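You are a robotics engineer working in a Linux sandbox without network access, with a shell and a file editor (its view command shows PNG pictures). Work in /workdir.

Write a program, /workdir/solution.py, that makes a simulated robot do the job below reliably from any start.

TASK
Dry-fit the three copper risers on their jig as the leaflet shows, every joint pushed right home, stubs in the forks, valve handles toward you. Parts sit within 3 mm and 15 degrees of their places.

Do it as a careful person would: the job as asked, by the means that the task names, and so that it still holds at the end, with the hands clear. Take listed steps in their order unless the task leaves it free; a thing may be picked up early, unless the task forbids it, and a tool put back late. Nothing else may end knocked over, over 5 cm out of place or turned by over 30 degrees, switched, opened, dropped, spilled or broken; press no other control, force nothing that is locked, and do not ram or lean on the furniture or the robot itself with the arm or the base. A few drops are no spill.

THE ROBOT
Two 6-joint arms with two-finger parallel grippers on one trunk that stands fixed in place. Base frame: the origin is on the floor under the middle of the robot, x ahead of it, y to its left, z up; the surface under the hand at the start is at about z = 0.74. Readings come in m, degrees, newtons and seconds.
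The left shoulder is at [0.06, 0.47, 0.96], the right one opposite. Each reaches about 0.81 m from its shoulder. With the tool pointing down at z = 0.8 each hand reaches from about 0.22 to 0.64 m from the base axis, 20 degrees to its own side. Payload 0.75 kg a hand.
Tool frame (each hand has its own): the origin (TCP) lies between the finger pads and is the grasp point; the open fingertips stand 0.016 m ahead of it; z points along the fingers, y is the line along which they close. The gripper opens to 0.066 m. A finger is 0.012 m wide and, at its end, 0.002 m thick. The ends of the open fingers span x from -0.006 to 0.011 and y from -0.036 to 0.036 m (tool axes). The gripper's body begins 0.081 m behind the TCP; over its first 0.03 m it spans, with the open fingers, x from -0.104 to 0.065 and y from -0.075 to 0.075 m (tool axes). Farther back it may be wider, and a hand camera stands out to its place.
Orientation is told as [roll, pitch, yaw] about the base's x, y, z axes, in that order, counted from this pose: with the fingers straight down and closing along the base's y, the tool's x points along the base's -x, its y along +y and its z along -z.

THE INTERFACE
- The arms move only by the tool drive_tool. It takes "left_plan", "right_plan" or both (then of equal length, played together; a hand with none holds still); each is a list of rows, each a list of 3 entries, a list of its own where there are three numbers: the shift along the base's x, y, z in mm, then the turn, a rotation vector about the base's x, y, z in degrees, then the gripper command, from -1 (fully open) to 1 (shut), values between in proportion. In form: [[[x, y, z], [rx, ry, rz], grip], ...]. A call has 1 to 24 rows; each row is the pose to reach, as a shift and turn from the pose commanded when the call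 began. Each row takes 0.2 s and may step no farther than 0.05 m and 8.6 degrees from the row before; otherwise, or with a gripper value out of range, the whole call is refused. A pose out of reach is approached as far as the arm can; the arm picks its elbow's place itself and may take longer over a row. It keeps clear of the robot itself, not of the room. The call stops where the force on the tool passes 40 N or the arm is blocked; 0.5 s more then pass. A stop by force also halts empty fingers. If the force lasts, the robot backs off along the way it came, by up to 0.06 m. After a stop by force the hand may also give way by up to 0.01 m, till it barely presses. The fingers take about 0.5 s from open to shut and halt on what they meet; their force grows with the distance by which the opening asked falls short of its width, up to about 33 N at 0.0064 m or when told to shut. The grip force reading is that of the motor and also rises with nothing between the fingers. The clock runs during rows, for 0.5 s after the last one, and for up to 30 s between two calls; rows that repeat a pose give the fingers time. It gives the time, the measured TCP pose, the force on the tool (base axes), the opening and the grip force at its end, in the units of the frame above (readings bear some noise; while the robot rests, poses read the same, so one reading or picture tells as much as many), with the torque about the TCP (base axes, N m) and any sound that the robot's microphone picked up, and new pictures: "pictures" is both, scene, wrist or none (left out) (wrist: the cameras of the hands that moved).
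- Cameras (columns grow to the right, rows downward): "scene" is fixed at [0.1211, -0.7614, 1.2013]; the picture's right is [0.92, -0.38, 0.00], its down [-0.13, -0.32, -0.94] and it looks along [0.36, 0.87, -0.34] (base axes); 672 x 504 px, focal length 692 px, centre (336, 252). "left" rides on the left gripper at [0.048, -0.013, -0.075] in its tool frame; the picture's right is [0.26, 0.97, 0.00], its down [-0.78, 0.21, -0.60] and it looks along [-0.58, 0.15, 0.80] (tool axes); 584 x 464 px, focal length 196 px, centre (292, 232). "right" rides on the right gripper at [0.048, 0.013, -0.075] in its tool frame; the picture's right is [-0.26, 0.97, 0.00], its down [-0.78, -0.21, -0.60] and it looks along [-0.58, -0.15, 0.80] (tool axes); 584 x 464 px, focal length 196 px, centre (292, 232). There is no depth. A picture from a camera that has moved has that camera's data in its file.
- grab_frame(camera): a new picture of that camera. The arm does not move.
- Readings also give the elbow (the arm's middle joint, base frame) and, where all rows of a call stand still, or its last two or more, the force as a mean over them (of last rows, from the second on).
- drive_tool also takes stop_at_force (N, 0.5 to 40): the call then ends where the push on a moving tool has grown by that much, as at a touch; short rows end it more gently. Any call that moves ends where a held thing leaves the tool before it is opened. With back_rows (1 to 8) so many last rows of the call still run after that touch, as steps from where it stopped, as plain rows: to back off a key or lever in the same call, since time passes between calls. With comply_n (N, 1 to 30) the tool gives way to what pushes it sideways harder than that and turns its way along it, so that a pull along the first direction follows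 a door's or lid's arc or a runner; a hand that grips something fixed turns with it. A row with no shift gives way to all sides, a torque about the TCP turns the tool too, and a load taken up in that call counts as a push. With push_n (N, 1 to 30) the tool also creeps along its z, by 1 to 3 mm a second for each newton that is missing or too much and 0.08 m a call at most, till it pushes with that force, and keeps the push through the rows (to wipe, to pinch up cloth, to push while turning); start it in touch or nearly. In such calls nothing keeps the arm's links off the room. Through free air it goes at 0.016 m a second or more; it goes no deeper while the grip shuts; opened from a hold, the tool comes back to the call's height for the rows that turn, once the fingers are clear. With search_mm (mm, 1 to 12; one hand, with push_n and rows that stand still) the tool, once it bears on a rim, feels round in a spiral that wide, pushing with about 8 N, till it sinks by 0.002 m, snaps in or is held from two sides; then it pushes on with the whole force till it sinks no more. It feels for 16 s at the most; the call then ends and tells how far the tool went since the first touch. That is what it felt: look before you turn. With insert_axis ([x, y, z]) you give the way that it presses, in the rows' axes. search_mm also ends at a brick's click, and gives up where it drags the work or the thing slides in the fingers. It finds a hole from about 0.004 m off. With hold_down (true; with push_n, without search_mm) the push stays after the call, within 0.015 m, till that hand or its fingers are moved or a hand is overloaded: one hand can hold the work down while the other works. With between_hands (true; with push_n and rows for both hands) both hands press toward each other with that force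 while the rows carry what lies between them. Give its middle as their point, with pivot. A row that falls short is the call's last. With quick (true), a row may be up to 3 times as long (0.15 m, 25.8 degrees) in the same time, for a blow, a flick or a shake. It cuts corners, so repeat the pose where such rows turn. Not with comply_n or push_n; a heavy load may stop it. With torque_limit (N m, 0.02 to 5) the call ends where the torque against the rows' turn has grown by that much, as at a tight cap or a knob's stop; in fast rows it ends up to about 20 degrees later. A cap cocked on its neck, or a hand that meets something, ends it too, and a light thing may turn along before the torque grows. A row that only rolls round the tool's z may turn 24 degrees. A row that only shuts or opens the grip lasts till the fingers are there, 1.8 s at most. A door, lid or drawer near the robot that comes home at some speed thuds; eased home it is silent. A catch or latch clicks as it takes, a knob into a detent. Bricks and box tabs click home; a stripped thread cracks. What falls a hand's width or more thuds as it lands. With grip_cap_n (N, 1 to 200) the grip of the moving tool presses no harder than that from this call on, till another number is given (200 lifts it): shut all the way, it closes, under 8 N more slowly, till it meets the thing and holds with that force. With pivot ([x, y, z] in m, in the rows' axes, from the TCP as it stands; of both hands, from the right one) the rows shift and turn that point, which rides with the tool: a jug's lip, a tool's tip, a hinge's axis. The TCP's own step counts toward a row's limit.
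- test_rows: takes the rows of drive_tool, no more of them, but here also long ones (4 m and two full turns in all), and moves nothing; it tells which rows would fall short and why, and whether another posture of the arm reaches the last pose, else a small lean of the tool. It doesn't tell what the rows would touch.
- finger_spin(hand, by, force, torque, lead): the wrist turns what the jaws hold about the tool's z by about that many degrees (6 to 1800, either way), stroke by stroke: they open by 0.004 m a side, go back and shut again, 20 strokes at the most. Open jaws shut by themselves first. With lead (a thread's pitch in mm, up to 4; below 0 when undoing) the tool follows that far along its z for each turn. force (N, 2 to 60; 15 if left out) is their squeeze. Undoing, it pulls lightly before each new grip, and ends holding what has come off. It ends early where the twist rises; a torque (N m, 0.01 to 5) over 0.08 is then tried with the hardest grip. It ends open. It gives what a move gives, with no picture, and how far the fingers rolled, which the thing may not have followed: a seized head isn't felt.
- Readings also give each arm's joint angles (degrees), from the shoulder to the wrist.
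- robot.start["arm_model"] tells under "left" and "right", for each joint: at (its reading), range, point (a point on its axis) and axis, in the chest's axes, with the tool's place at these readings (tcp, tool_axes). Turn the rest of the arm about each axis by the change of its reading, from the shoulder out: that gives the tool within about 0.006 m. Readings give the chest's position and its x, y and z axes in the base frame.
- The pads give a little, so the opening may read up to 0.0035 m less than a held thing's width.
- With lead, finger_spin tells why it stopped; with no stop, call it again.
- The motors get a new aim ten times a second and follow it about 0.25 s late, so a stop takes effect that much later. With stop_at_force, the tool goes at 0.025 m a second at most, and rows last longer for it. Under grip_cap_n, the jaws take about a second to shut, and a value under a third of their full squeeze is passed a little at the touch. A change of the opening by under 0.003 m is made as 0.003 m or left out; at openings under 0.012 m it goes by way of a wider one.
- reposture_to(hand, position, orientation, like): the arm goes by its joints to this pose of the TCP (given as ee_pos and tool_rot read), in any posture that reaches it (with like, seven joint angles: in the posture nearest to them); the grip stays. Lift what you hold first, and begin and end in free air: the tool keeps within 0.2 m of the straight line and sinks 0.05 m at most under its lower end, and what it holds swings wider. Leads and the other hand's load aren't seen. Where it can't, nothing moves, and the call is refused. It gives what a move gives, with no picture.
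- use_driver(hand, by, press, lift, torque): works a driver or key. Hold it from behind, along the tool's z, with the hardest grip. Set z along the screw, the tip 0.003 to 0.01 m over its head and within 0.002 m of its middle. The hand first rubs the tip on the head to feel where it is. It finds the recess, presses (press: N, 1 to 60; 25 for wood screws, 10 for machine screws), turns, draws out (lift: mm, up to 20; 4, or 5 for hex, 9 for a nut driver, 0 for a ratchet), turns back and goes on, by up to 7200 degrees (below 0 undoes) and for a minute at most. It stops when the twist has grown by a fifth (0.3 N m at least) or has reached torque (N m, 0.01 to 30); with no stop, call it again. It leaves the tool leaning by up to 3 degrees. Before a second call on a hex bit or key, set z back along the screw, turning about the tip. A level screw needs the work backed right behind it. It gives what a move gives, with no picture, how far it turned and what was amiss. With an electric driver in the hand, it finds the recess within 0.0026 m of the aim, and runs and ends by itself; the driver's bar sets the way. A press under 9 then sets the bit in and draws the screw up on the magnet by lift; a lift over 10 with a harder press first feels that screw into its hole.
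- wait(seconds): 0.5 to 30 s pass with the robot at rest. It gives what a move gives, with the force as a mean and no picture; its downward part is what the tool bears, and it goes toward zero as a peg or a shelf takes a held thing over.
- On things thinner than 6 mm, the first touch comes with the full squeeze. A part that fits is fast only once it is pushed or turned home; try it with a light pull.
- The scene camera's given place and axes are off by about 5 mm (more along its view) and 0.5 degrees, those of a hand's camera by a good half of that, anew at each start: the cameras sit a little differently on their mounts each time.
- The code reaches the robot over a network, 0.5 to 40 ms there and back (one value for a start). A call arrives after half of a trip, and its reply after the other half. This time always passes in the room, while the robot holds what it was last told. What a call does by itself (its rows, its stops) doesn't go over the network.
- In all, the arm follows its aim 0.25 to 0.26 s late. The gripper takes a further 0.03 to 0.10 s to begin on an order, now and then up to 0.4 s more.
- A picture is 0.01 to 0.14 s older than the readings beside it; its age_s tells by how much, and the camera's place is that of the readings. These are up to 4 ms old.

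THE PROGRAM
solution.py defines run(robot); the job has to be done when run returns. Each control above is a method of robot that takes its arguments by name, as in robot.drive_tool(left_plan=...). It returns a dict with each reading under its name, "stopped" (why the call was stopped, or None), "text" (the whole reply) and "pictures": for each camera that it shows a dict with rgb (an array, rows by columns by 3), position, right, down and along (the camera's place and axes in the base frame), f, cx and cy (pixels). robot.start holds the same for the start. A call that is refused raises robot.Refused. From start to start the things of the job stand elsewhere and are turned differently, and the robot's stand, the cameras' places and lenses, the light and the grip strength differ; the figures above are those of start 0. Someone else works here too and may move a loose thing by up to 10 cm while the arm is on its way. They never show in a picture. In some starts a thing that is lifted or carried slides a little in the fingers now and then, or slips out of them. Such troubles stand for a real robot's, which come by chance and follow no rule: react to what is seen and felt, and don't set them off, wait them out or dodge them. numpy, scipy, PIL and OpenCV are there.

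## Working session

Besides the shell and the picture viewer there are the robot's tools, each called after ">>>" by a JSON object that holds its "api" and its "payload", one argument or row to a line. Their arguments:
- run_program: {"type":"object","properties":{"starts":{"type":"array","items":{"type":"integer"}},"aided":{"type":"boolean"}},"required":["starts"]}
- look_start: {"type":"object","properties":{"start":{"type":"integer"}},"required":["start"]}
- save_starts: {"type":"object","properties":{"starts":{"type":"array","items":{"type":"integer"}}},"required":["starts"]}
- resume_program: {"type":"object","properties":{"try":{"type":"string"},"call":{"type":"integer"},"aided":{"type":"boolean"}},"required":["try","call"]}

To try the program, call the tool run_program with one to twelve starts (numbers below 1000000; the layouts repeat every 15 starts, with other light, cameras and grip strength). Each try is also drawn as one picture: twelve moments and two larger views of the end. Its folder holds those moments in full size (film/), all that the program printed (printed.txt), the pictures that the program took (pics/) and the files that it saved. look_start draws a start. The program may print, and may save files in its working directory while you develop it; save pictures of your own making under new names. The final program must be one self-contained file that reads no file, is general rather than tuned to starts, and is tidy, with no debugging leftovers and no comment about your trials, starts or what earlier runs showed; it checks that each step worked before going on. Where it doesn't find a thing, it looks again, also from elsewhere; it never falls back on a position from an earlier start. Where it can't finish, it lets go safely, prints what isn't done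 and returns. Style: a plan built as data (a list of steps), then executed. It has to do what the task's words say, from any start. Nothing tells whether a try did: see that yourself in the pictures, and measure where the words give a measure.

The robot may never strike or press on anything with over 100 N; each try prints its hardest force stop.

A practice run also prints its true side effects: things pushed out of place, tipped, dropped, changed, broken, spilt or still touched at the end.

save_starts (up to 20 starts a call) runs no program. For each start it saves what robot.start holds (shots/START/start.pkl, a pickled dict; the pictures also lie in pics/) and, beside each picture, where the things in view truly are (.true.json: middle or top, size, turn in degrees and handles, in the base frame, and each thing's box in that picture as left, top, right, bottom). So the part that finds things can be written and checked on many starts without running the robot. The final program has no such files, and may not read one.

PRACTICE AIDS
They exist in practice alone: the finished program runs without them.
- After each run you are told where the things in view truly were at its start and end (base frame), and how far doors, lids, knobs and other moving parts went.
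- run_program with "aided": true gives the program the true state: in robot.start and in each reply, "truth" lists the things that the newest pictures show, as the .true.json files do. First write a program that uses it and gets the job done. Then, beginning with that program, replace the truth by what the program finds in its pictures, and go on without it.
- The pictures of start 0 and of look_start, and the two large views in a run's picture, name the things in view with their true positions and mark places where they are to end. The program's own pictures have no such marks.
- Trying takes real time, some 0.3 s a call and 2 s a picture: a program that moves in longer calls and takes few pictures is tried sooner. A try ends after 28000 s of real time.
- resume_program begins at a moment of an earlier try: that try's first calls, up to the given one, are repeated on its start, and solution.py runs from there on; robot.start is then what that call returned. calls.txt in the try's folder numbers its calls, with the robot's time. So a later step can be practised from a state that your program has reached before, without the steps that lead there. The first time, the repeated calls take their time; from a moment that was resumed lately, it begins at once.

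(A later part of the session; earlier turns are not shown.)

```bash
cd /workdir; cut -c1-175 runs/049_start63/exp.txt | grep -vE "hover|lay " | head -70; python3 tmp/fin.py 049_start63 | cut -c1-400
```

```text
[770 2s] take red valve@[-252, 35] L c5.5 hold[-11, 0, 24] d8 az-95/t10/r173 > az-90/t80/r-0
[774 10s]   sight True 0.54 [ 0.1 -0.8 -1. ] [-0.  0.  0.] [292.4 -14.2 752. ] red (293,-16,752 t90 y-178)
[778 17s]   width 0.0471
[782 36s]   watch d136 axis75 own77
[784 38s]   meas [ 0.4 -1.  28.5] tilt 1 0.80 0.65 bias [-0.8 -0.1 -0.1] slip [-0.7 -0.2  1.3] [-10.   1.  -2.] shor[0.6 0.1 -0.3|-0 0 0] medi(545,30,800 t0 y-4) tee(537,30,84
[789 49s]   meas [-0.  -0.3 15.8] tilt 1 0.78 0.66 bias [-1.3 -0.5  0.1] slip [-0.8 -0.1  1.6] [-11.   0.  -2.] shor[0.6 -0.0 -0.1|-0 1 0] medi(545,30,800 t0 y-4) tee(537,30,8
[790 53s]      push to 8.2 0.5N -> 4.6 aside 0.8 [-7.1, 2.8, 1.7]
[792 55s]   meas [-0.2 -0.   4.7] tilt 1 0.75 0.69 bias [-1.3 -0.5  0.1] slip [-1.  -0.1  1.9] [-10.  -0.  -2.] shor[0.3 -0.1 -0.0|-0 -0 0] medi(545,30,800 t0 y-4) tee(537,30,
[793 60s]      push to 1.0 2N -> 0.1 aside 0.1 [-1.3, 0.5, 4.4]
[794 63s]      push to -0.5 5N -> -0.4 aside 1.3 [2.5, -1.3, 7.4]
[799 76s]   meas [-0.2  0.6  0.2] tilt 0 0.74 0.69 bias [-1.1 -0.6  0.3] slip [-0.9 -0.1  1.6] [-11.   0.  -2.] shor[0.4 0.1 -0.0|0 0 -0] medi(545,30,800 t0 y-4) tee(537,30,84
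[804 85s]   fault None 0.74 0.71 shor[0.2 -0.0 -0.0|0 -1 0] red [-0.8 0.2 -0.2|1 -2 0] rel 0.1 medi(545,30,800 t0 y-4) tee(537,30,845 t0 y-90) long(485,31,845 t90 y108) cap(44
[804 85s] == mount hot red valve -> [] clock 1742 cpu 8 mem 241
[804 86s] take arrester@[-148, 88] R c2.6 hold[0, 0, 33] d2 az41/t60/r0 > az19/t60/r0
[808 98s]   sight True 0.68 [-0.4  1.2  0.9] [-0. -0. -0.] [395.2  42.4 778.5] arre(624,128,780 t0 y161)
[811 105s]   width 0.0247
[813 118s]   watch d125 axis69 own88
[815 120s]   meas [ 1.3 -1.5 26.1] tilt 0 0.74 0.66 bias [-0.  -0.1 -0. ] slip [0.1 0.5 0.2] [-0. -1.  1.] blue[-0.3 -0.3 -0.2|-0 -1 0] medi(545,-50,800 t0 y131) tee(537,-50,8
[818 125s]   meas [ 0.1  0.8 17.2] tilt 1 0.73 0.70 bias [-0.4 -0.1 -0.3] slip [-0.2  0.5  0.1] [-0. -1.  1.] blue[-0.1 -0.3 -0.2|0 -1 0] medi(545,-50,800 t0 y131) tee(537,-50
[819 129s]      push to 8.2 0.5N -> 7.1 aside 0.7 [-1.4, -3.0, 1.6]
[821 130s]   meas [0.1 0.  7. ] tilt 1 0.76 0.67 bias [-0.4  0.1 -0. ] slip [-0.1  0.5 -0.1] [-0. -0.  0.] blue[-0.3 -0.0 -0.3|-0 -2 0] medi(545,-50,800 t0 y131) tee(537,-50,8
[822 135s]      push to 1.0 2N -> 1.3 aside 0.8 [-1.6, -3.4, 3.8]
[823 139s]      push to -0.5 5N -> 0.9 aside 1.0 [-2.4, -2.0, 7.1]
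[827 149s]   meas [ 0.2 -0.   0.9] tilt 0 0.74 0.64 bias [-0.6  0.  -0.1] slip [ 0.1  0.4 -0.1] [-0. -1.  0.] blue[0.1 -0.0 -0.2|-0 -0 0] medi(545,-50,800 t0 y130) tee(537,-50
[832 157s]   fault None 0.75 0.69 blue[-0.2 0.0 -0.4|-0 -0 0] arre[-0.6 0.5 0.8|0 -1 0] rel 1.1 medi(545,-50,800 t0 y130) tee(537,-50,845 t180 y90) cap(444,-50,845 t90 y90) lo
[832 157s] == mount cold arrester -> [] clock 1794 cpu 12 mem 241
[832 158s] take arrester@[79, 177] L c2.9 hold[0, 0, 33] d2 az-9/t50/r0 > az-54/t50/r-0
[836 170s]   sight True 0.63 [ 0.5  0.6 -0.5] [-0. -0. -0.] [622.4 132.4 777. ] arre(624,128,780 t0 y161)
[839 178s]   width 0.0243
[842 195s]   watch d130 axis72 own85
[844 197s]   meas [ 2.7 -1.5 25.6] tilt 4 0.74 0.57 bias [-0.4 -0.4 -0.5] slip [-0.5 -0.3  2.3] [-0. -5.  0.] red [-0.7 0.5 -0.2|-0 -2 0] medi(545,30,800 t0 y-4) tee(537,30,84
[848 204s]   meas [-2.5  0.9 18.1] tilt 3 0.74 0.64 bias [-0.5 -0.5 -0.8] slip [ 0.6 -0.6  0.3] [ 0. -2.  0.] red [-0.6 0.6 -0.5|-0 -2 0] medi(545,30,800 t0 y-4) tee(537,30,84
[852 211s]   meas [-0.2  0.7 15. ] tilt 0 0.76 0.67 bias [-0.5 -0.8 -0.5] slip [ 0.7 -0.5  0.4] [ 0. -2.  0.] red [-0.5 0.6 -0.5|-0 -2 0] medi(545,30,800 t0 y-4) tee(537,30,84
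[853 215s]      push to 8.2 0.5N -> 7.1 aside 0.5 [-1.9, 0.7, 1.4]
[855 217s]   meas [ 0.  -0.4  7.1] tilt 1 0.75 0.64 bias [-0.7 -0.5 -0.6] slip [ 0.7 -0.8  0.5] [ 0. -2. -0.] red [-0.9 0.5 -0.5|0 -2 0] medi(545,30,800 t0 y-4) tee(537,30,845
[856 223s]      push to 1.0 2N -> 2.8 aside 0.8 [-5.9, 3.5, 2.5]
[857 228s]      push to -0.5 5N -> 0.6 aside 1.2 [-1.2, 1.8, 5.3]
[860 235s]   meas [ 0.  -0.3  0.8] tilt 0 0.75 0.63 bias [-0.5 -0.5 -0.2] slip [ 0.5 -0.7  0.6] [ 0. -3. -0.] red [0.3 -0.1 -0.3|1 -0 0] medi(545,30,800 t0 y-4) tee(537,30,845
[865 243s]   fault None 0.72 0.59 red [-0.4 0.4 -0.3|0 -1 1] arre[-1.7 0.5 0.6|-1 -1 -0] rel 0.7 medi(545,30,800 t0 y-4) tee(537,30,845 t0 y-90) long(485,31,845 t90 y-104) cap
[865 243s] == mount hot arrester -> [] clock 1853 cpu 18 mem 241
[873 264s]   fault None 0.74 0.73 shor[0.1 1.2 0.2|0 3 0] blue[0.3 1.0 0.2|0 -1 -0] rel 0.1 medi(545,-50,800 t0 y130) tee(537,-50,845 t180 y90) cap(444,-50,845 t90 y90) long(4
[873 264s] == review cold blue valve -> [] clock 1878 cpu 21 mem 241
[881 287s]   fault None 0.68 0.77 shor[-0.3 -0.1 -0.3|-0 1 0] red [-0.2 0.1 0.1|0 -1 0] rel 0.6 medi(545,30,800 t0 y-4) tee(537,30,845 t0 y-90) long(485,31,845 t90 y-104) cap(
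[881 287s] == review hot red valve -> [] clock 1906 cpu 24 mem 241
[891 312s]   fault None 0.72 0.59 blue[0.1 1.0 -0.2|0 -0 0] arre[-1.0 1.4 1.1|0 0 0] rel 1.2 medi(545,-50,800 t0 y130) tee(537,-50,845 t180 y90) cap(444,-50,845 t90 y90) long(
[891 313s] == review cold arrester -> [] clock 1936 cpu 26 mem 241
[898 334s]   fault None 0.77 0.62 red [-0.1 -0.3 -0.7|0 -1 0] arre[-1.3 -0.7 0.6|1 -2 0] rel 1.1 medi(545,30,800 t0 y-4) tee(537,30,845 t0 y-90) long(485,31,845 t90 y-104) cap
[898 334s] == review hot arrester -> [] clock 1958 cpu 28 mem 241
[907 356s]   fault None 0.72 0.56 long[-1.3 -0.3 -0.4|0 0 0] cap[-0.4 -0.1 -0.5|-0 -1 -1] rel -1.0 medi(545,-50,800 t0 y130) tee(537,-50,845 t180 y90) cap(444,-50,845 t90 y90)
[907 356s] == review cold cap -> [] clock 1984 cpu 29 mem 241
[914 374s]   fault None 0.72 0.68 long[-1.3 1.0 -0.3|-0 0 -1] cap[-0.9 1.7 -0.5|-0 0 0] rel -0.4 medi(545,30,800 t0 y-4) tee(537,30,845 t0 y-90) long(485,31,845 t90 y-104) cap
[914 374s] == review hot cap -> [] clock 2007 cpu 30 mem 241
[923 392s]   fault None 0.55 0.58 long[0.8 0.1 -0.5|-0 -1 -1] cap[1.7 0.9 -0.8|0 -3 4] rel -0.9 medi(546,-130,797 t1 y104) elbo(537,-130,836 t91 y90) cap(442,-129,844 t91 y90)
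[923 392s] == review return cap -> [] clock 2032 cpu 31 mem 241
[923 392s] RECOVER None None
[923 392s] == recovered, missing [] clock 2032 cpu 31 mem 241
[924 395s] UNDONE []Traceback (most recent call last):
  File "/workdir/tmp/fin.py", line 16, in <module>
    jig=[float(x) for x in re.search(r'jig \[ *([-\d.]+) +([-\d.]+)',[l for l in L if 'survey jig' in l][0]).groups()]
                                                                     ~~~~~~~~~~~~~~~~~~~~~~~~~~~~~~~~~~~^^^
IndexError: list index out of range
```

```bash
cd /workdir && ls && wc -l src/*.py && grep -n "SLIPPED" src/*.py && cat tmp/full.py
```

```text
build.py
dev
pics
runs
shots
solution.py
src
start0
tmp
   167 src/a_base.py
   386 src/b_shapes.py
   251 src/c_arms.py
   170 src/d_vision.py
   227 src/e_survey.py
   194 src/f_plan.py
   310 src/g_job.py
   566 src/h_work.py
  2271 total
src/h_work.py:132:SLIPPED = (10 * MM, 12 * DEG)
src/h_work.py:303:                if not left or state == "entered" and presses > 5 or (norm(arm.slip().reshape(2, 3)) > SLIPPED).any():
import sys; sys.path.insert(0,'/workdir/dev')
from trial import *
def body(j): finish(j,AGENDA)
def run(robot): trial(robot,body)
```

```bash
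cd /workdir && cat src/h_work.py | head -520
```

```text
# ---------------------------------------------------------------- handling parts

class Handler(Planner):
    """Takes loose parts and sets them down."""

    def sights(self, arm, part):
        """Correct a resting part's place by a look from close by. Tells whether it is there."""
        view = self.look(arm)
        share = fit([view], opaque(self.things()), {part: on_bench(part, 3)}, shaky=(0.01, 0.01))[part]
        return share > 0.35 and view.mat_share(part) < 0.3

    def approach(self, arm, visit):
        """Bring the open hand to where it starts in on a part."""
        self.park(self.other(arm))
        self.set_jaws(arm, visit.opening)
        self.errand = arm, visit.tool
        self.go(arm, arm.solve(visit.tool @ shift(-BACK_OFF * Z)))

    def bring(self, arm, visit):
        """Bring the held part to where its way in begins."""
        self.errand = arm, visit.tool
        self.go(arm, arm.solve(shift(visit.way[-1]) @ visit.pose @ inv(arm.grip)))

    def headroom(self, tool, opening):
        """How far the gripper is above the bench."""
        return lowest((inv(self.bench) @ tool)[None], opening)[0]

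    def grip(self, arm, part, grasp, tool):
        """Shut the jaws on a part and check its width. A finger that meets the bench is kept lightly on it meanwhile."""
        width, room = part.shape.grasps.width[grasp], self.headroom(tool, arm.opening)
        clear = shift((MM - room) * Z) @ tool if room < 0 else tool
        self.slide(arm, clear)
        self.settle(arm, clear, np.zeros(3), tool[:3, 2], 1.2 * MM, 1.5 * MM)
        if room < 0:
            self.push(arm, tool, Z, 1.5)
            self.set_jaws(arm, width + 4 * MM)
        self.set_jaws(arm, 0)
        if abs(arm.width - width) > 4.5 * MM:
            self.let_go(arm, width)
            raise Lost(part)
        arm.held, arm.grasp, arm.grip = part, grasp, inv(part.shape.grasps.tool[grasp])
        arm.gauge, arm.bias = arm.width, np.eye(4)

    def let_go(self, arm, width=0):
        arm.held = None
        self.ease(arm)
        self.set_jaws(arm, min(max(arm.width + 2 * MM, width) + GAPE, OPEN))
        self.slide(arm, arm.pose() @ shift(-BACK_OFF * Z))

    def take(self, part, move):
        """Pick a part up. One that holds fast is let go again."""
        arm, visit = move.arm, move.visits[0]
        part.T = visit.pose
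        self.approach(arm, visit)
        if not self.sights(arm, part):
            if part not in self.confirmed:
                raise Lost(part)
            part.T = visit.pose
        self.grip(arm, part, move.grasp, part.T @ inv(visit.pose) @ visit.tool)
        start = arm.pose()
        try:
            self.slide(arm, shift(visit.way[-1]) @ start)
        except Trouble:
            if arm.holds() and norm((arm.pose() - start)[:3, 3]) < 5 * MM:
                self.let_go(arm)
            raise

    def in_grip(self, arm, doubt):
        """Put a held part half way back to square between the pads, to be fitted from there. Gives its spread.

        A cap is too short to show its tilt, and too light to turn in the jaws.
        """
        part, tool = arm.held, arm.pose()
        part.T = tool @ twisted(np.eye(4), arm.slip() * (1, 0.5, 1, 0.5, 1, 0.5)) @ inv(part.shape.grasps.tool[arm.grasp])
        degrees = 0.5 if part.name == "cap" else np.multiply((1.2, 3, 1.2) if part.shape.round else (2, 3, 2), doubt)
        return spread(tool[:3, :3], np.multiply((2, 0.6, 2), doubt), degrees, tool[:3, 3] - part.T[:3, 3])

    def set_down(self, arm, visit):
        """Lower the held part till it bears lightly on the bench, and leave it there."""
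        part, tool = arm.held, visit.pose @ inv(arm.grip)
        self.bring(arm, visit)
        self.slide(arm, shift(5 * MM * Z) @ tool)
        self.push(arm, shift(-min(self.headroom(tool, 0), 2.5 * MM) * Z) @ tool, Z, 1.5)
        rest = shift((part.middle - apply(visit.pose, part.shape.middle)) * (1, 1, 0)) @ visit.pose
        self.let_go(arm)
        part.T = rest

    def stow(self, arm):
        """Set the held part down anywhere, as it is held."""
        merit = np.where(np.arange(len(arm.held.shape.grasps)) == arm.grasp, 0, np.inf)
        moves = [move for stage in self.stages(arm.held) if (move := choose_grasp([arm], [stage], merit))]
        if not moves:
            raise Trouble(f"there is no place to set the {arm.held.name} down")
        self.set_down(arm, min(moves, key=lambda move: move.cost).visits[0])

    def unblocked(self, part, move, chosen=(), visits=()):
        """The part and its move, or those of a part that has to be moved out of the way first."""
        chosen, visits = [*chosen, part], [*visits, *move.visits]
        for thing in (thing for visit in move.visits for thing in visit.blockers if thing not in chosen):
            if clearing := self.staging(thing, self.last_use(thing), shunned=visits):
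                return self.unblocked(thing, clearing, chosen, visits)
        return part, move

    def carry(self, part, move):
        self.take(part, move)
        self.set_down(move.arm, move.visits[1])

    def fetch(self, step):
        """Get a part for a step into a hand, held as the joint needs it. Gives the hand's move."""
        for _ in range(8):
            self.take_stock()
            wanted, move, direct = self.next_move(step)
            part, move = self.unblocked(wanted, move)
            if direct and part is wanted:
                self.take(part, move)
                return move
            self.carry(part, move)
        raise Trouble(f"the {step.part} does not come to hand")

    def make_room(self):
        """Move the parts that the risers would shut in to where they stay in reach."""
        for wanted in [part for part in self.loose if self.crowds_jig(part)]:
            while self.crowds_jig(wanted) and self.shut_in(wanted) and (move := self.staging(wanted, self.last_use(wanted))):
                self.carry(*self.unblocked(wanted, move))


# ---------------------------------------------------------------- making joints

GAP, FORK, ROUNDS = 4 * MM, 48 * MM, 45
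SLIPPED = (10 * MM, 12 * DEG)
ROCKING = ((0, 0), (2.5, 1), (-2.5, -1), (0, 2), (2.5, -2), (-2.5, 2), (0, -2), (2.5, 1), (-2.5, -1))
# How far a stub is left pushed back (mm) and dipped (degrees). An elbow holds its stub up only if it leans back.
POISE = {"cold": (1, 1), "hot": (1, 1), "return": (2.3, 1.5)}
STIR = (0.5, 0.7, 0.7, 0.7, 0.5)
SPIRAL = (*np.linspace(0.5, 2.2, 13), 1.6, 0.8)


def apart(T, seat):
    """How far a part's end is out from its seat, and how far aside."""
    x, y, z = (inv(seat) @ T)[:3, 3]
    return z, np.hypot(x, y)


def progress(part, seat):
    out, aside = apart(part.T, seat)
    sunk = depth(part.name) - out
    return "entered" if sunk > 2.5 * MM and aside < max(3.5 * MM, 0.7 * sunk) else "outside"


def across(T):
    """The level direction across a level part: a turn about it lifts the part's outer end."""
    return unit(np.cross(T[:3, 2], Z))


def shows_bore(view, T):
    """Whether a picture shows a stub's dark bore where a cap at T has its face."""
    face, side = (view.pixels(apply(T, ring(radius * MM, z * MM))) for radius, z in ((2, 14), (6, 4)))
    return (unit(view.eye - T[:3, 3]) @ T[:3, 2] > 0.25 and sample(view.unscreened, face).all()
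            and sample(view.rgb, face).mean() < 0.22 * sample(view.rgb, side).mean())


class Fitter(Handler):
    """Joins a held part to its riser under the other hand's camera."""

    def side_view(self, arm, place, heights, eyes, things, screens, nearest, slant=0.15):
        """Bring a camera to where it sees a part at some heights from the side, across the lines of sight of other eyes."""
        probes = apply(place, np.vstack([ring(9 * MM, z) for z in heights]))
        sights = unit(np.reshape(eyes, (-1, 3)) - probes.mean(0))
        self.go(arm, *viewpoints(arm, probes, things, screens, lambda way: 4 * (way @ place[:3, 2] - slant) ** 2
                                 + 4 * ((way @ sights.T) ** 2).sum(1), (nearest, 0.3)))

    def watch(self, arm, step, visit, spent=()):
        """Post the other hand's camera at a joint, clear of all that the holding hand is to do there."""
        part, seat = arm.held, visit.pose
        tool = seat @ inv(arm.grip)
        stops = [arm.things(arm.solve(T)) for T in (shift(visit.way[1]) @ tool, tool, tool @ shift(-BACK_OFF * Z))]
        self.side_view(self.other(arm), seat, (6 * MM, 24 * MM), [apply(tool, EYE), *spent],
                       self.things() + sum(stops, arm.things()) + [Thing(part.name, part.shape, seat)],
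                       opaque(self.things(part, self.mounted[step.below])) + stops[0], 0.09)

    def on_riser(self, key, doubt):
        """Put a mounted part at its place, to be fitted from there. Gives its spread, with `doubt` along x, y and z."""
        part = self.mounted[key]
        part.T = self.places[key]
        if part.name == "flange":
            return spread(np.eye(3), 0.3, 0.2)
        spin = 0.1 if part.shape.spins_freely(part.T) else 4
        return spread(np.eye(3), doubt, (2, 3, spin), part.middle - part.T[:3, 3])

    def measure(self, arm, step, pose, doubt):
        """Fit the held part and the one that takes it in both cameras. Gives the seat, as the holding arm counts it."""
        part, base = arm.held, self.mounted[step.below]
        views = [self.look(arm), self.look(self.other(arm))]
        loose = {base: self.on_riser(step.below, (3.5 if is_level(pose) else 1.5, 1.5, 1)), part: self.in_grip(arm, doubt)}
        believed = views[0].T
        views[0].T = twisted(believed, 0.6 * twist_between(believed, inv(arm.bias) @ believed))
        part.T = views[0].T @ inv(believed) @ part.T
        shares = fit(views, opaque(self.things()), loose, [thing for thing in self.landmarks if thing is not base])
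        socket = base.T @ outlet(step.base, step.part)
        if step.part == "cap" and progress(part, socket) == "entered":
            part.T = frame(swing(part.T[:3, 2], socket[:3, 2]) @ part.T[:3, :3], apply(socket, apart(part.T, socket)[0] * Z))
            sliding = spread(part.T[:3, :3], (0.4, 0.4, 2), 1.5)
            shares |= fit(views, opaque(self.things()), {part: sliding}, shaky=(0.01, 0.01))
        arm.bias = believed @ inv(views[0].T)
        part.T = arm.bias @ part.T
        arm.grip = inv(arm.pose()) @ part.T
        if shares[base] < 0.35 or shares[part] < 0.3:
            return None
        mouth, axis = apply(socket, depth(step.part) * Z), pose[:3, 2]
        if step.part == "long tube":
            fork = apply(self.places[step.riser, "flange"], -FORK * X)
            axis = unit(unit((fork - mouth) * (1, 1, 0)) + 2 * DEG * Z)
        elif step.part == "cap":
            axis = base.T[:3, 2]
        return arm.bias @ frame(swing(pose[:3, 2], axis) @ pose[:3, :3], mouth - depth(step.part) * axis)

    def hover(self, arm, seat, out, lift=0):
        """Hold the part so far out from its seat."""
        T = shift(lift * Z) @ seat @ shift(out * Z) @ inv(arm.grip)
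        if norm(twist_between(arm.pose(), T) / np.repeat((10 * MM, 4 * DEG), 3)) > 1:
            self.slide(arm, T, 6 * MM)
        self.settle(arm, T, arm.grip[:3, 3], seat[:3, 2], 1.2 * MM, 2 * MM)
        if norm((arm.held.T - T @ arm.grip)[:3, 3]) > 6 * MM:
            self.ease(arm)
            raise Trouble("something is in the way at the joint")

    def advance(self, arm, seat, out, force, radii=()):
        """Push the held part on till it is so far out from its seat. Tells how far out it is."""
        self.push(arm, seat @ shift(out * Z) @ inv(arm.grip), seat[:3, 2], force, radii)
        return apart(arm.held.T, seat)[0]

    def peck(self, arm, seat, place, firm):
        """Try the part in the mouth; on a firm mouth, feel round for it. Tells whether it seems to have gone in."""
        mouth = depth(arm.held.name)
        plunge = max(6 * MM - apart(place, seat)[0], 3.5 * MM) if is_level(seat) else (2 if firm else 4.5) * MM
        self.hover(arm, seat, mouth + GAP)
        out = self.advance(arm, seat, mouth - min(plunge, 6 * MM), 0.5)
        if firm and out > mouth - 2.5 * MM:
            out = self.advance(arm, seat, mouth - 2 * MM, 2.5, SPIRAL)
        return out < mouth - 2.5 * MM

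    def press_down(self, arm, step, seat, place):
        """Push an entered part, and all under it, to the bottom of their sockets."""
        seat = seat @ shift(min(apart(place, seat)[0] + MM, 0) * Z)
        if self.advance(arm, seat, MM, 2, STIR) < 6 * MM:
            self.advance(arm, seat, -0.5 * MM, 5, STIR)
        self.lay(arm, step, place)

    def press_in(self, arm, step, place, pushes):
        """Rock an entered stub or cap in by short steps till the riser, leaning back, yields no more; then right it."""
        side, pitch = across(place), 0.5 if step.part == "cap" else 3
        out, drift, stalls = apart(arm.held.T, place)[0], 0, 0
        for yaw, nod in ROCKING[:pushes]:
            line = twisted(place, np.r_[-drift * side, (yaw * Z + (pitch + nod) * side) * DEG])
            self.advance(arm, line, out - 3.5 * MM, 2.5, STIR)
            before, out = out, apart(arm.held.T, place)[0]
            drift = np.clip(drift + 0.5 * (arm.held.T - place)[:3, 3] @ side, -3 * MM, 3 * MM)
            stalls = (stalls + 1) * (before - out < 0.8 * MM)
            if out < -6 * MM or stalls > 2 * (out > -3.5 * MM):
                break
        self.lay(arm, step, place, max(out + 4 * MM, 0))

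    def lay(self, arm, step, place, out=0):
        """Hold an entered part at ease, in line with its place, and so right the riser. A level one stays so far out."""
        if is_level(place):
            lean, dip = POISE[step.riser]
            fork = place[:3, 3] - place[:3, 2] * (place[:3, 2] @ (place - arm.bias @ self.jig.T)[:3, 3] - FORK)
            rest = frame(from_rotvec(-dip * DEG * across(place)), fork) @ shift(-fork) @ place @ shift((out - lean * MM) * Z)
        else:
            rest = place @ shift(apart(arm.held.T, place)[0] * Z)
        for _ in range(3):
            self.slide(arm, rest @ inv(arm.grip), 3 * MM, free=False)
            if norm((arm.held.T - rest)[:3, 3]) < MM:
                return

    def join(self, arm, step, visit, doubt):
        """Measure and act by turns till the held part is pressed home. When that drags on, watch from elsewhere.

        Tells how the part was last seen: home, entered or outside.
        """
        mouth, level, state = depth(step.part), is_level(visit.pose), progress(arm.held, visit.pose)
        rest, skew, spent, stale, presses, watches, setbacks = None, np.zeros(3), [], np.inf, 0, 0, 0
        for left in reversed(range(ROUNDS)):
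            if setbacks > 7:
                break
            try:
                if stale > 6 and watches < 6:
                    watches, doubt = watches + 1, max(doubt, 1.5)
                    self.watch(arm, step, visit, spent)
                    spent, stale = spent[-1:] + [self.other(arm).camera()[:3, 3]], 0
                seat = self.measure(arm, step, visit.pose, doubt)
                if seat is None:
                    doubt, stale, setbacks = 3, stale + 4, setbacks + 1
                    continue
                (out, aside), place, state = apart(arm.held.T, seat), arm.bias @ visit.pose, progress(arm.held, seat)
                doubt, stale, setbacks = 1, stale + 1, max(setbacks - 0.5, 0)
                if state == "entered" and presses and out < 1.5 * MM:
                    if level or apart(arm.held.T, place)[1] > MM:
                        self.lay(arm, step, place)
                    return "home"
                if not left or state == "entered" and presses > 5 or (norm(arm.slip().reshape(2, 3)) > SLIPPED).any():
                    break
                if state == "entered" and (presses != 2 or step.part != "long tube"):
                    presses, stale = presses + 1, stale - (not presses)
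                    if level:
                        doubtful = step.part == "long tube" and out > mouth - 4 * MM
                        self.press_in(arm, step, place, 2 if doubtful else len(ROCKING))
                    else:
                        self.press_down(arm, step, seat if rest is None else rest, place)
                elif out < mouth + MM:
                    miss = np.cross(np.cross(seat[:3, 2], (arm.held.T - seat)[:3, 3]), seat[:3, 2]) * (1, 1, 0)
                    skew = np.clip(skew - 0.5 * miss * (aside < 2 * MM), -MM, MM)
                    self.hover(arm, seat if rest is None else rest, mouth + GAP)
                elif aside > 2.5 * MM or out > mouth + 2.5 * GAP:
                    if step.part == "long tube" and aside > 10 * MM:
                        self.hover(arm, seat, mouth + GAP, 17 * MM)
                    self.hover(arm, seat, mouth + GAP)
                else:
                    rest, presses = seat, 0
                    any(self.peck(arm, shift(skew) @ seat, place, step.base == "flange") for _ in range(1 if level else 3))
            except Trouble as trouble:
                if not arm.holds():
                    raise
                print(f"Trouble: {trouble}.")
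                setbacks += 2.5
        return state

    def withdraw(self, arm, visit):
        """Draw the held part out of its joint, and out of the fork."""
        if apart(arm.held.T, visit.pose)[1] < 15 * MM:
            for offset in visit.way[1:]:
                self.slide(arm, shift(offset) @ visit.pose @ inv(arm.grip), 6 * MM, free=False)

    def fault(self, step, views):
        """Fit a mounted part and the one that takes it. Tells if it is gone, amiss, or a cap that slid out; else None."""
        part, base, place = self.mounted[step.key], self.mounted[step.below], self.places[step.key]
        loose = {base: self.on_riser(step.below, (1.5, 1.5, 1)), part: self.on_riser(step.key, 1.5 + np.abs(place[:3, 2]))}
        share = 1
        for _ in range(3):
            if share < 0.5:
                part.T = base.T @ outlet(step.base, step.part)
            share = fit(views, opaque(self.things()), loose, [thing for thing in self.landmarks if thing is not base])[part]
        if step.part == "cap" and any(shows_bore(view, part.T) for view in views):
            return "gone"
        if share < 0.4:
            part.T = place
            return "amiss"
        if step.part == "cap" and apart(part.T, place)[0] > 1.6 * MM:
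            return "out"
        turned = 0 if part.shape.round else abs(twist_between(place, part.T)[5])
        astray = norm(part.middle - apply(place, part.shape.middle))
        out = apart(part.T, base.T @ outlet(step.base, step.part))[0]
        if max(out, astray) > 2.2 * MM or turned > (8 if "valve" in part.name else 4) * DEG:
            return "amiss"
        return None

    def look_over(self, step):
        """New pictures of a mounted part's joint, one from each hand."""
        part, views = self.mounted[step.key], []
        for arm in self.arms:
            self.park(self.other(arm))
            self.side_view(arm, self.places[step.key], (6 * MM, 24 * MM, 2 * part.shape.middle[2]),
                           [view.eye for view in views], self.things(), opaque(self.things(part, self.mounted[step.below])),
                           0.12, 0.6 if step.part == "cap" and not views else 0.15)
            views.append(self.look(arm))
        return views

    def fasten(self, arm, step, visit, doubt=1.5):
        """Join the held part and let go of it. Tells whether it is seen to sit right.

        When joining fails, a part that may be in its joint is left there. Another is drawn back.
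        """
        part, state = arm.held, None
        with suppress(Trouble):
            state = self.join(arm, step, visit, doubt)
            if state == "outside":
                self.withdraw(arm, visit)
        if state == "outside" and progress(part, visit.pose) == "outside":
            raise Unjoined(f"the {step} does not go in")
        self.loose.remove(part)
        self.mounted[step.key] = part
        self.let_go(arm)
        return state == "home" and not self.fault(step, [self.look(arm), self.look(self.other(arm))])

    def fingering(self, cap):
        """The arm and the tool frame that best put the edge of the shut fingertips on a cap's face."""
        R = leaning(*np.radians(grid((-20, 0, 20), (50, 60, 70), (0, 180))))
        inward = -cap.T[:3, 2] @ R
        edges = FINGERTIP + 5 * MM * np.sign(inward * X)
        tools = frame(R, apply(cap.T, TOPS["cap"] * MM * Z)) @ shift(-edges)
        options = []
        for arm in self.arms:
            q = arm.solve(tools)
            room = clearance(arm.movers(np.nan_to_num(q), 0), self.things(cap), 10 * MM)
            costs = strain(q) + 3 * angle_between(inward, Z) ** 2 + 9 * (1 - room / (10 * MM))
            options += [(costs.min(), arm, tools[costs.argmin()])] if costs.min() < 9 else []
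        if not options:
            raise Trouble("no hand can get at a cap's face")
        return min(options, key=lambda option: option[0])[1:]

    def push_home(self, step):
        """Push a cap and its stub back home with the shut fingertips, in short steps, till the pictures show them there."""
        cap, place = self.mounted[step.key], self.places[step.key]
        (arm, tool), axis = self.fingering(cap), place[:3, 2]
        self.park(*self.arms)
        self.set_jaws(arm, 0)
        self.go(arm, arm.solve(shift(25 * MM * axis) @ tool))
        pushing = arm.things(arm.solve(tool))
        self.side_view(self.other(arm), place, (0, 14 * MM), [apply(tool, EYE)], self.things() + arm.things() + pushing,
                       opaque(self.things(cap, self.mounted[step.below])) + pushing, 0.09)
        gap, least = 5 * MM, -apart(cap.T, place)[0] - 5 * MM
        self.slide(arm, shift(gap * axis) @ tool, 6 * MM)
        while gap > least:
            self.fault(step, [self.look(arm), self.look(self.other(arm))])
            if apart(cap.T, place)[0] < 0.8 * MM:
                break
            gap -= 1.2 * MM
            self.push(arm, shift(gap * axis) @ tool, axis, 0.5)
        self.slide(arm, shift(25 * MM * axis) @ arm.pose(), 6 * MM)


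# ---------------------------------------------------------------- the whole job

TRIES = {"survey": 3, "tow": 8, "make_room": 15, "mount": 8, "review": 8, "refit": 3, "nudge": 3}


class Job(Fitter):
    """Works through the agenda. A task may give further tasks, which are done before the rest."""

    def tow(self):
        """Draw a standing valve that no hand can take to where one can, by a tube put into its socket."""
        valve = next((part for part in self.loose if "valve" in part.name and not is_level(part.T)
                      and not choose_grasp(self.arms, [self.source(part)], part.shape.carrying)), None)
        if not valve:
            return []
        step = Step("tow bar", "bench", valve.name)
        self.places |= {step.below: valve.T, step.key: valve.T @ outlet(step.base, step.part)}
        tube, move, haul = self.towing(valve, step)
        part, move = self.unblocked(tube, move)
        if part is not tube:
            self.carry(part, move)
            return [("tow",)]
        arm, visit = move.arm, move.visits[1]
        self.take(tube, move)
        self.bring(arm, visit)
        self.mounted[step.below] = valve
        try:
            if self.join(arm, step, visit, 1.5) != "outside":
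                self.park(self.other(arm))
                self.slide(arm, shift(2.5 * MM * Z) @ arm.pose(), 3 * MM)
                self.slide(arm, shift(haul) @ arm.pose(), 4 * MM, free=False)
                valve.T = shift(haul) @ valve.T
            self.slide(arm, shift(28 * MM * Z) @ arm.pose(), 4 * MM, free=False)
        finally:
            del self.mounted[step.below]
        self.recover(Lost(valve))
        return [("tow",)]

    def mount(self, step):
        if step.key in self.mounted:
            return [("review", step)]
        move = self.fetch(step)
        self.bring(move.arm, move.visits[1])
        return [] if self.fasten(move.arm, step, move.visits[1]) else [("review", step)]

    def remount(self, step):
        self.mounted.pop(step.key, None)
        return reviews(*step.below) + [("mount", step), ("review", step)]

    def review(self, step):
        """Look at a mounted part anew. A fault counts when two pairs of pictures show it."""
        faults = []
        while step.key in self.mounted and len(set(faults)) == len(faults):
            faults.append(self.fault(step, self.look_over(step)))
            if not faults[-1]:
                return []
        if step.key not in self.mounted or faults[-1] == "gone":
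            return self.remount(step)
        return [("nudge" if faults[-1] == "out" else "refit", step)]

    def nudge(self, step):
        """Push a cap home, and see that the riser's top has stayed put."""
        self.push_home(step)
        return reviews(step.riser, *["arrester"] * ((step.riser, "arrester") in self.mounted), "cap")

    def refit(self, step):
        """Take hold of a mounted part again and seat it."""
        if step.key not in self.mounted:
            return self.remount(step)
        part = self.mounted[step.key]
        move = choose_grasp(self.arms, [self.target(part, step)], part.shape.joining)
        if not move:
            raise Trouble(f"no hand can get at the {step}")
        arm, visit = move.arm, move.visits[0]
        self.approach(arm, visit)
        try:
            self.grip(arm, part, move.grasp, part.T @ inv(self.places[step.key]) @ visit.tool)
        except Lost:
            return self.remount(step)
        self.loose.append(self.mounted.pop(step.key))
        self.fasten(arm, step, visit, 3)
        return [("review", step)]

    def recover(self, trouble):
        """Note a snag, empty the hands, and look for the parts whose places are no longer known."""
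        if self.errand:
            self.snags.append(self.errand)
        lost = [trouble.part] if isinstance(trouble, Lost) and trouble.part in self.loose else []
        for arm in self.arms:
            if arm.held and not arm.holds():
                lost.append(arm.held)
                arm.held = None
        self.loose = [part for part in self.loose if part not in lost]
        for arm in self.arms:
            if arm.held:
                self.stow(arm)
        if lost or isinstance(trouble, Missing):
            self.search(near=lost[0].middle if lost else None)
```

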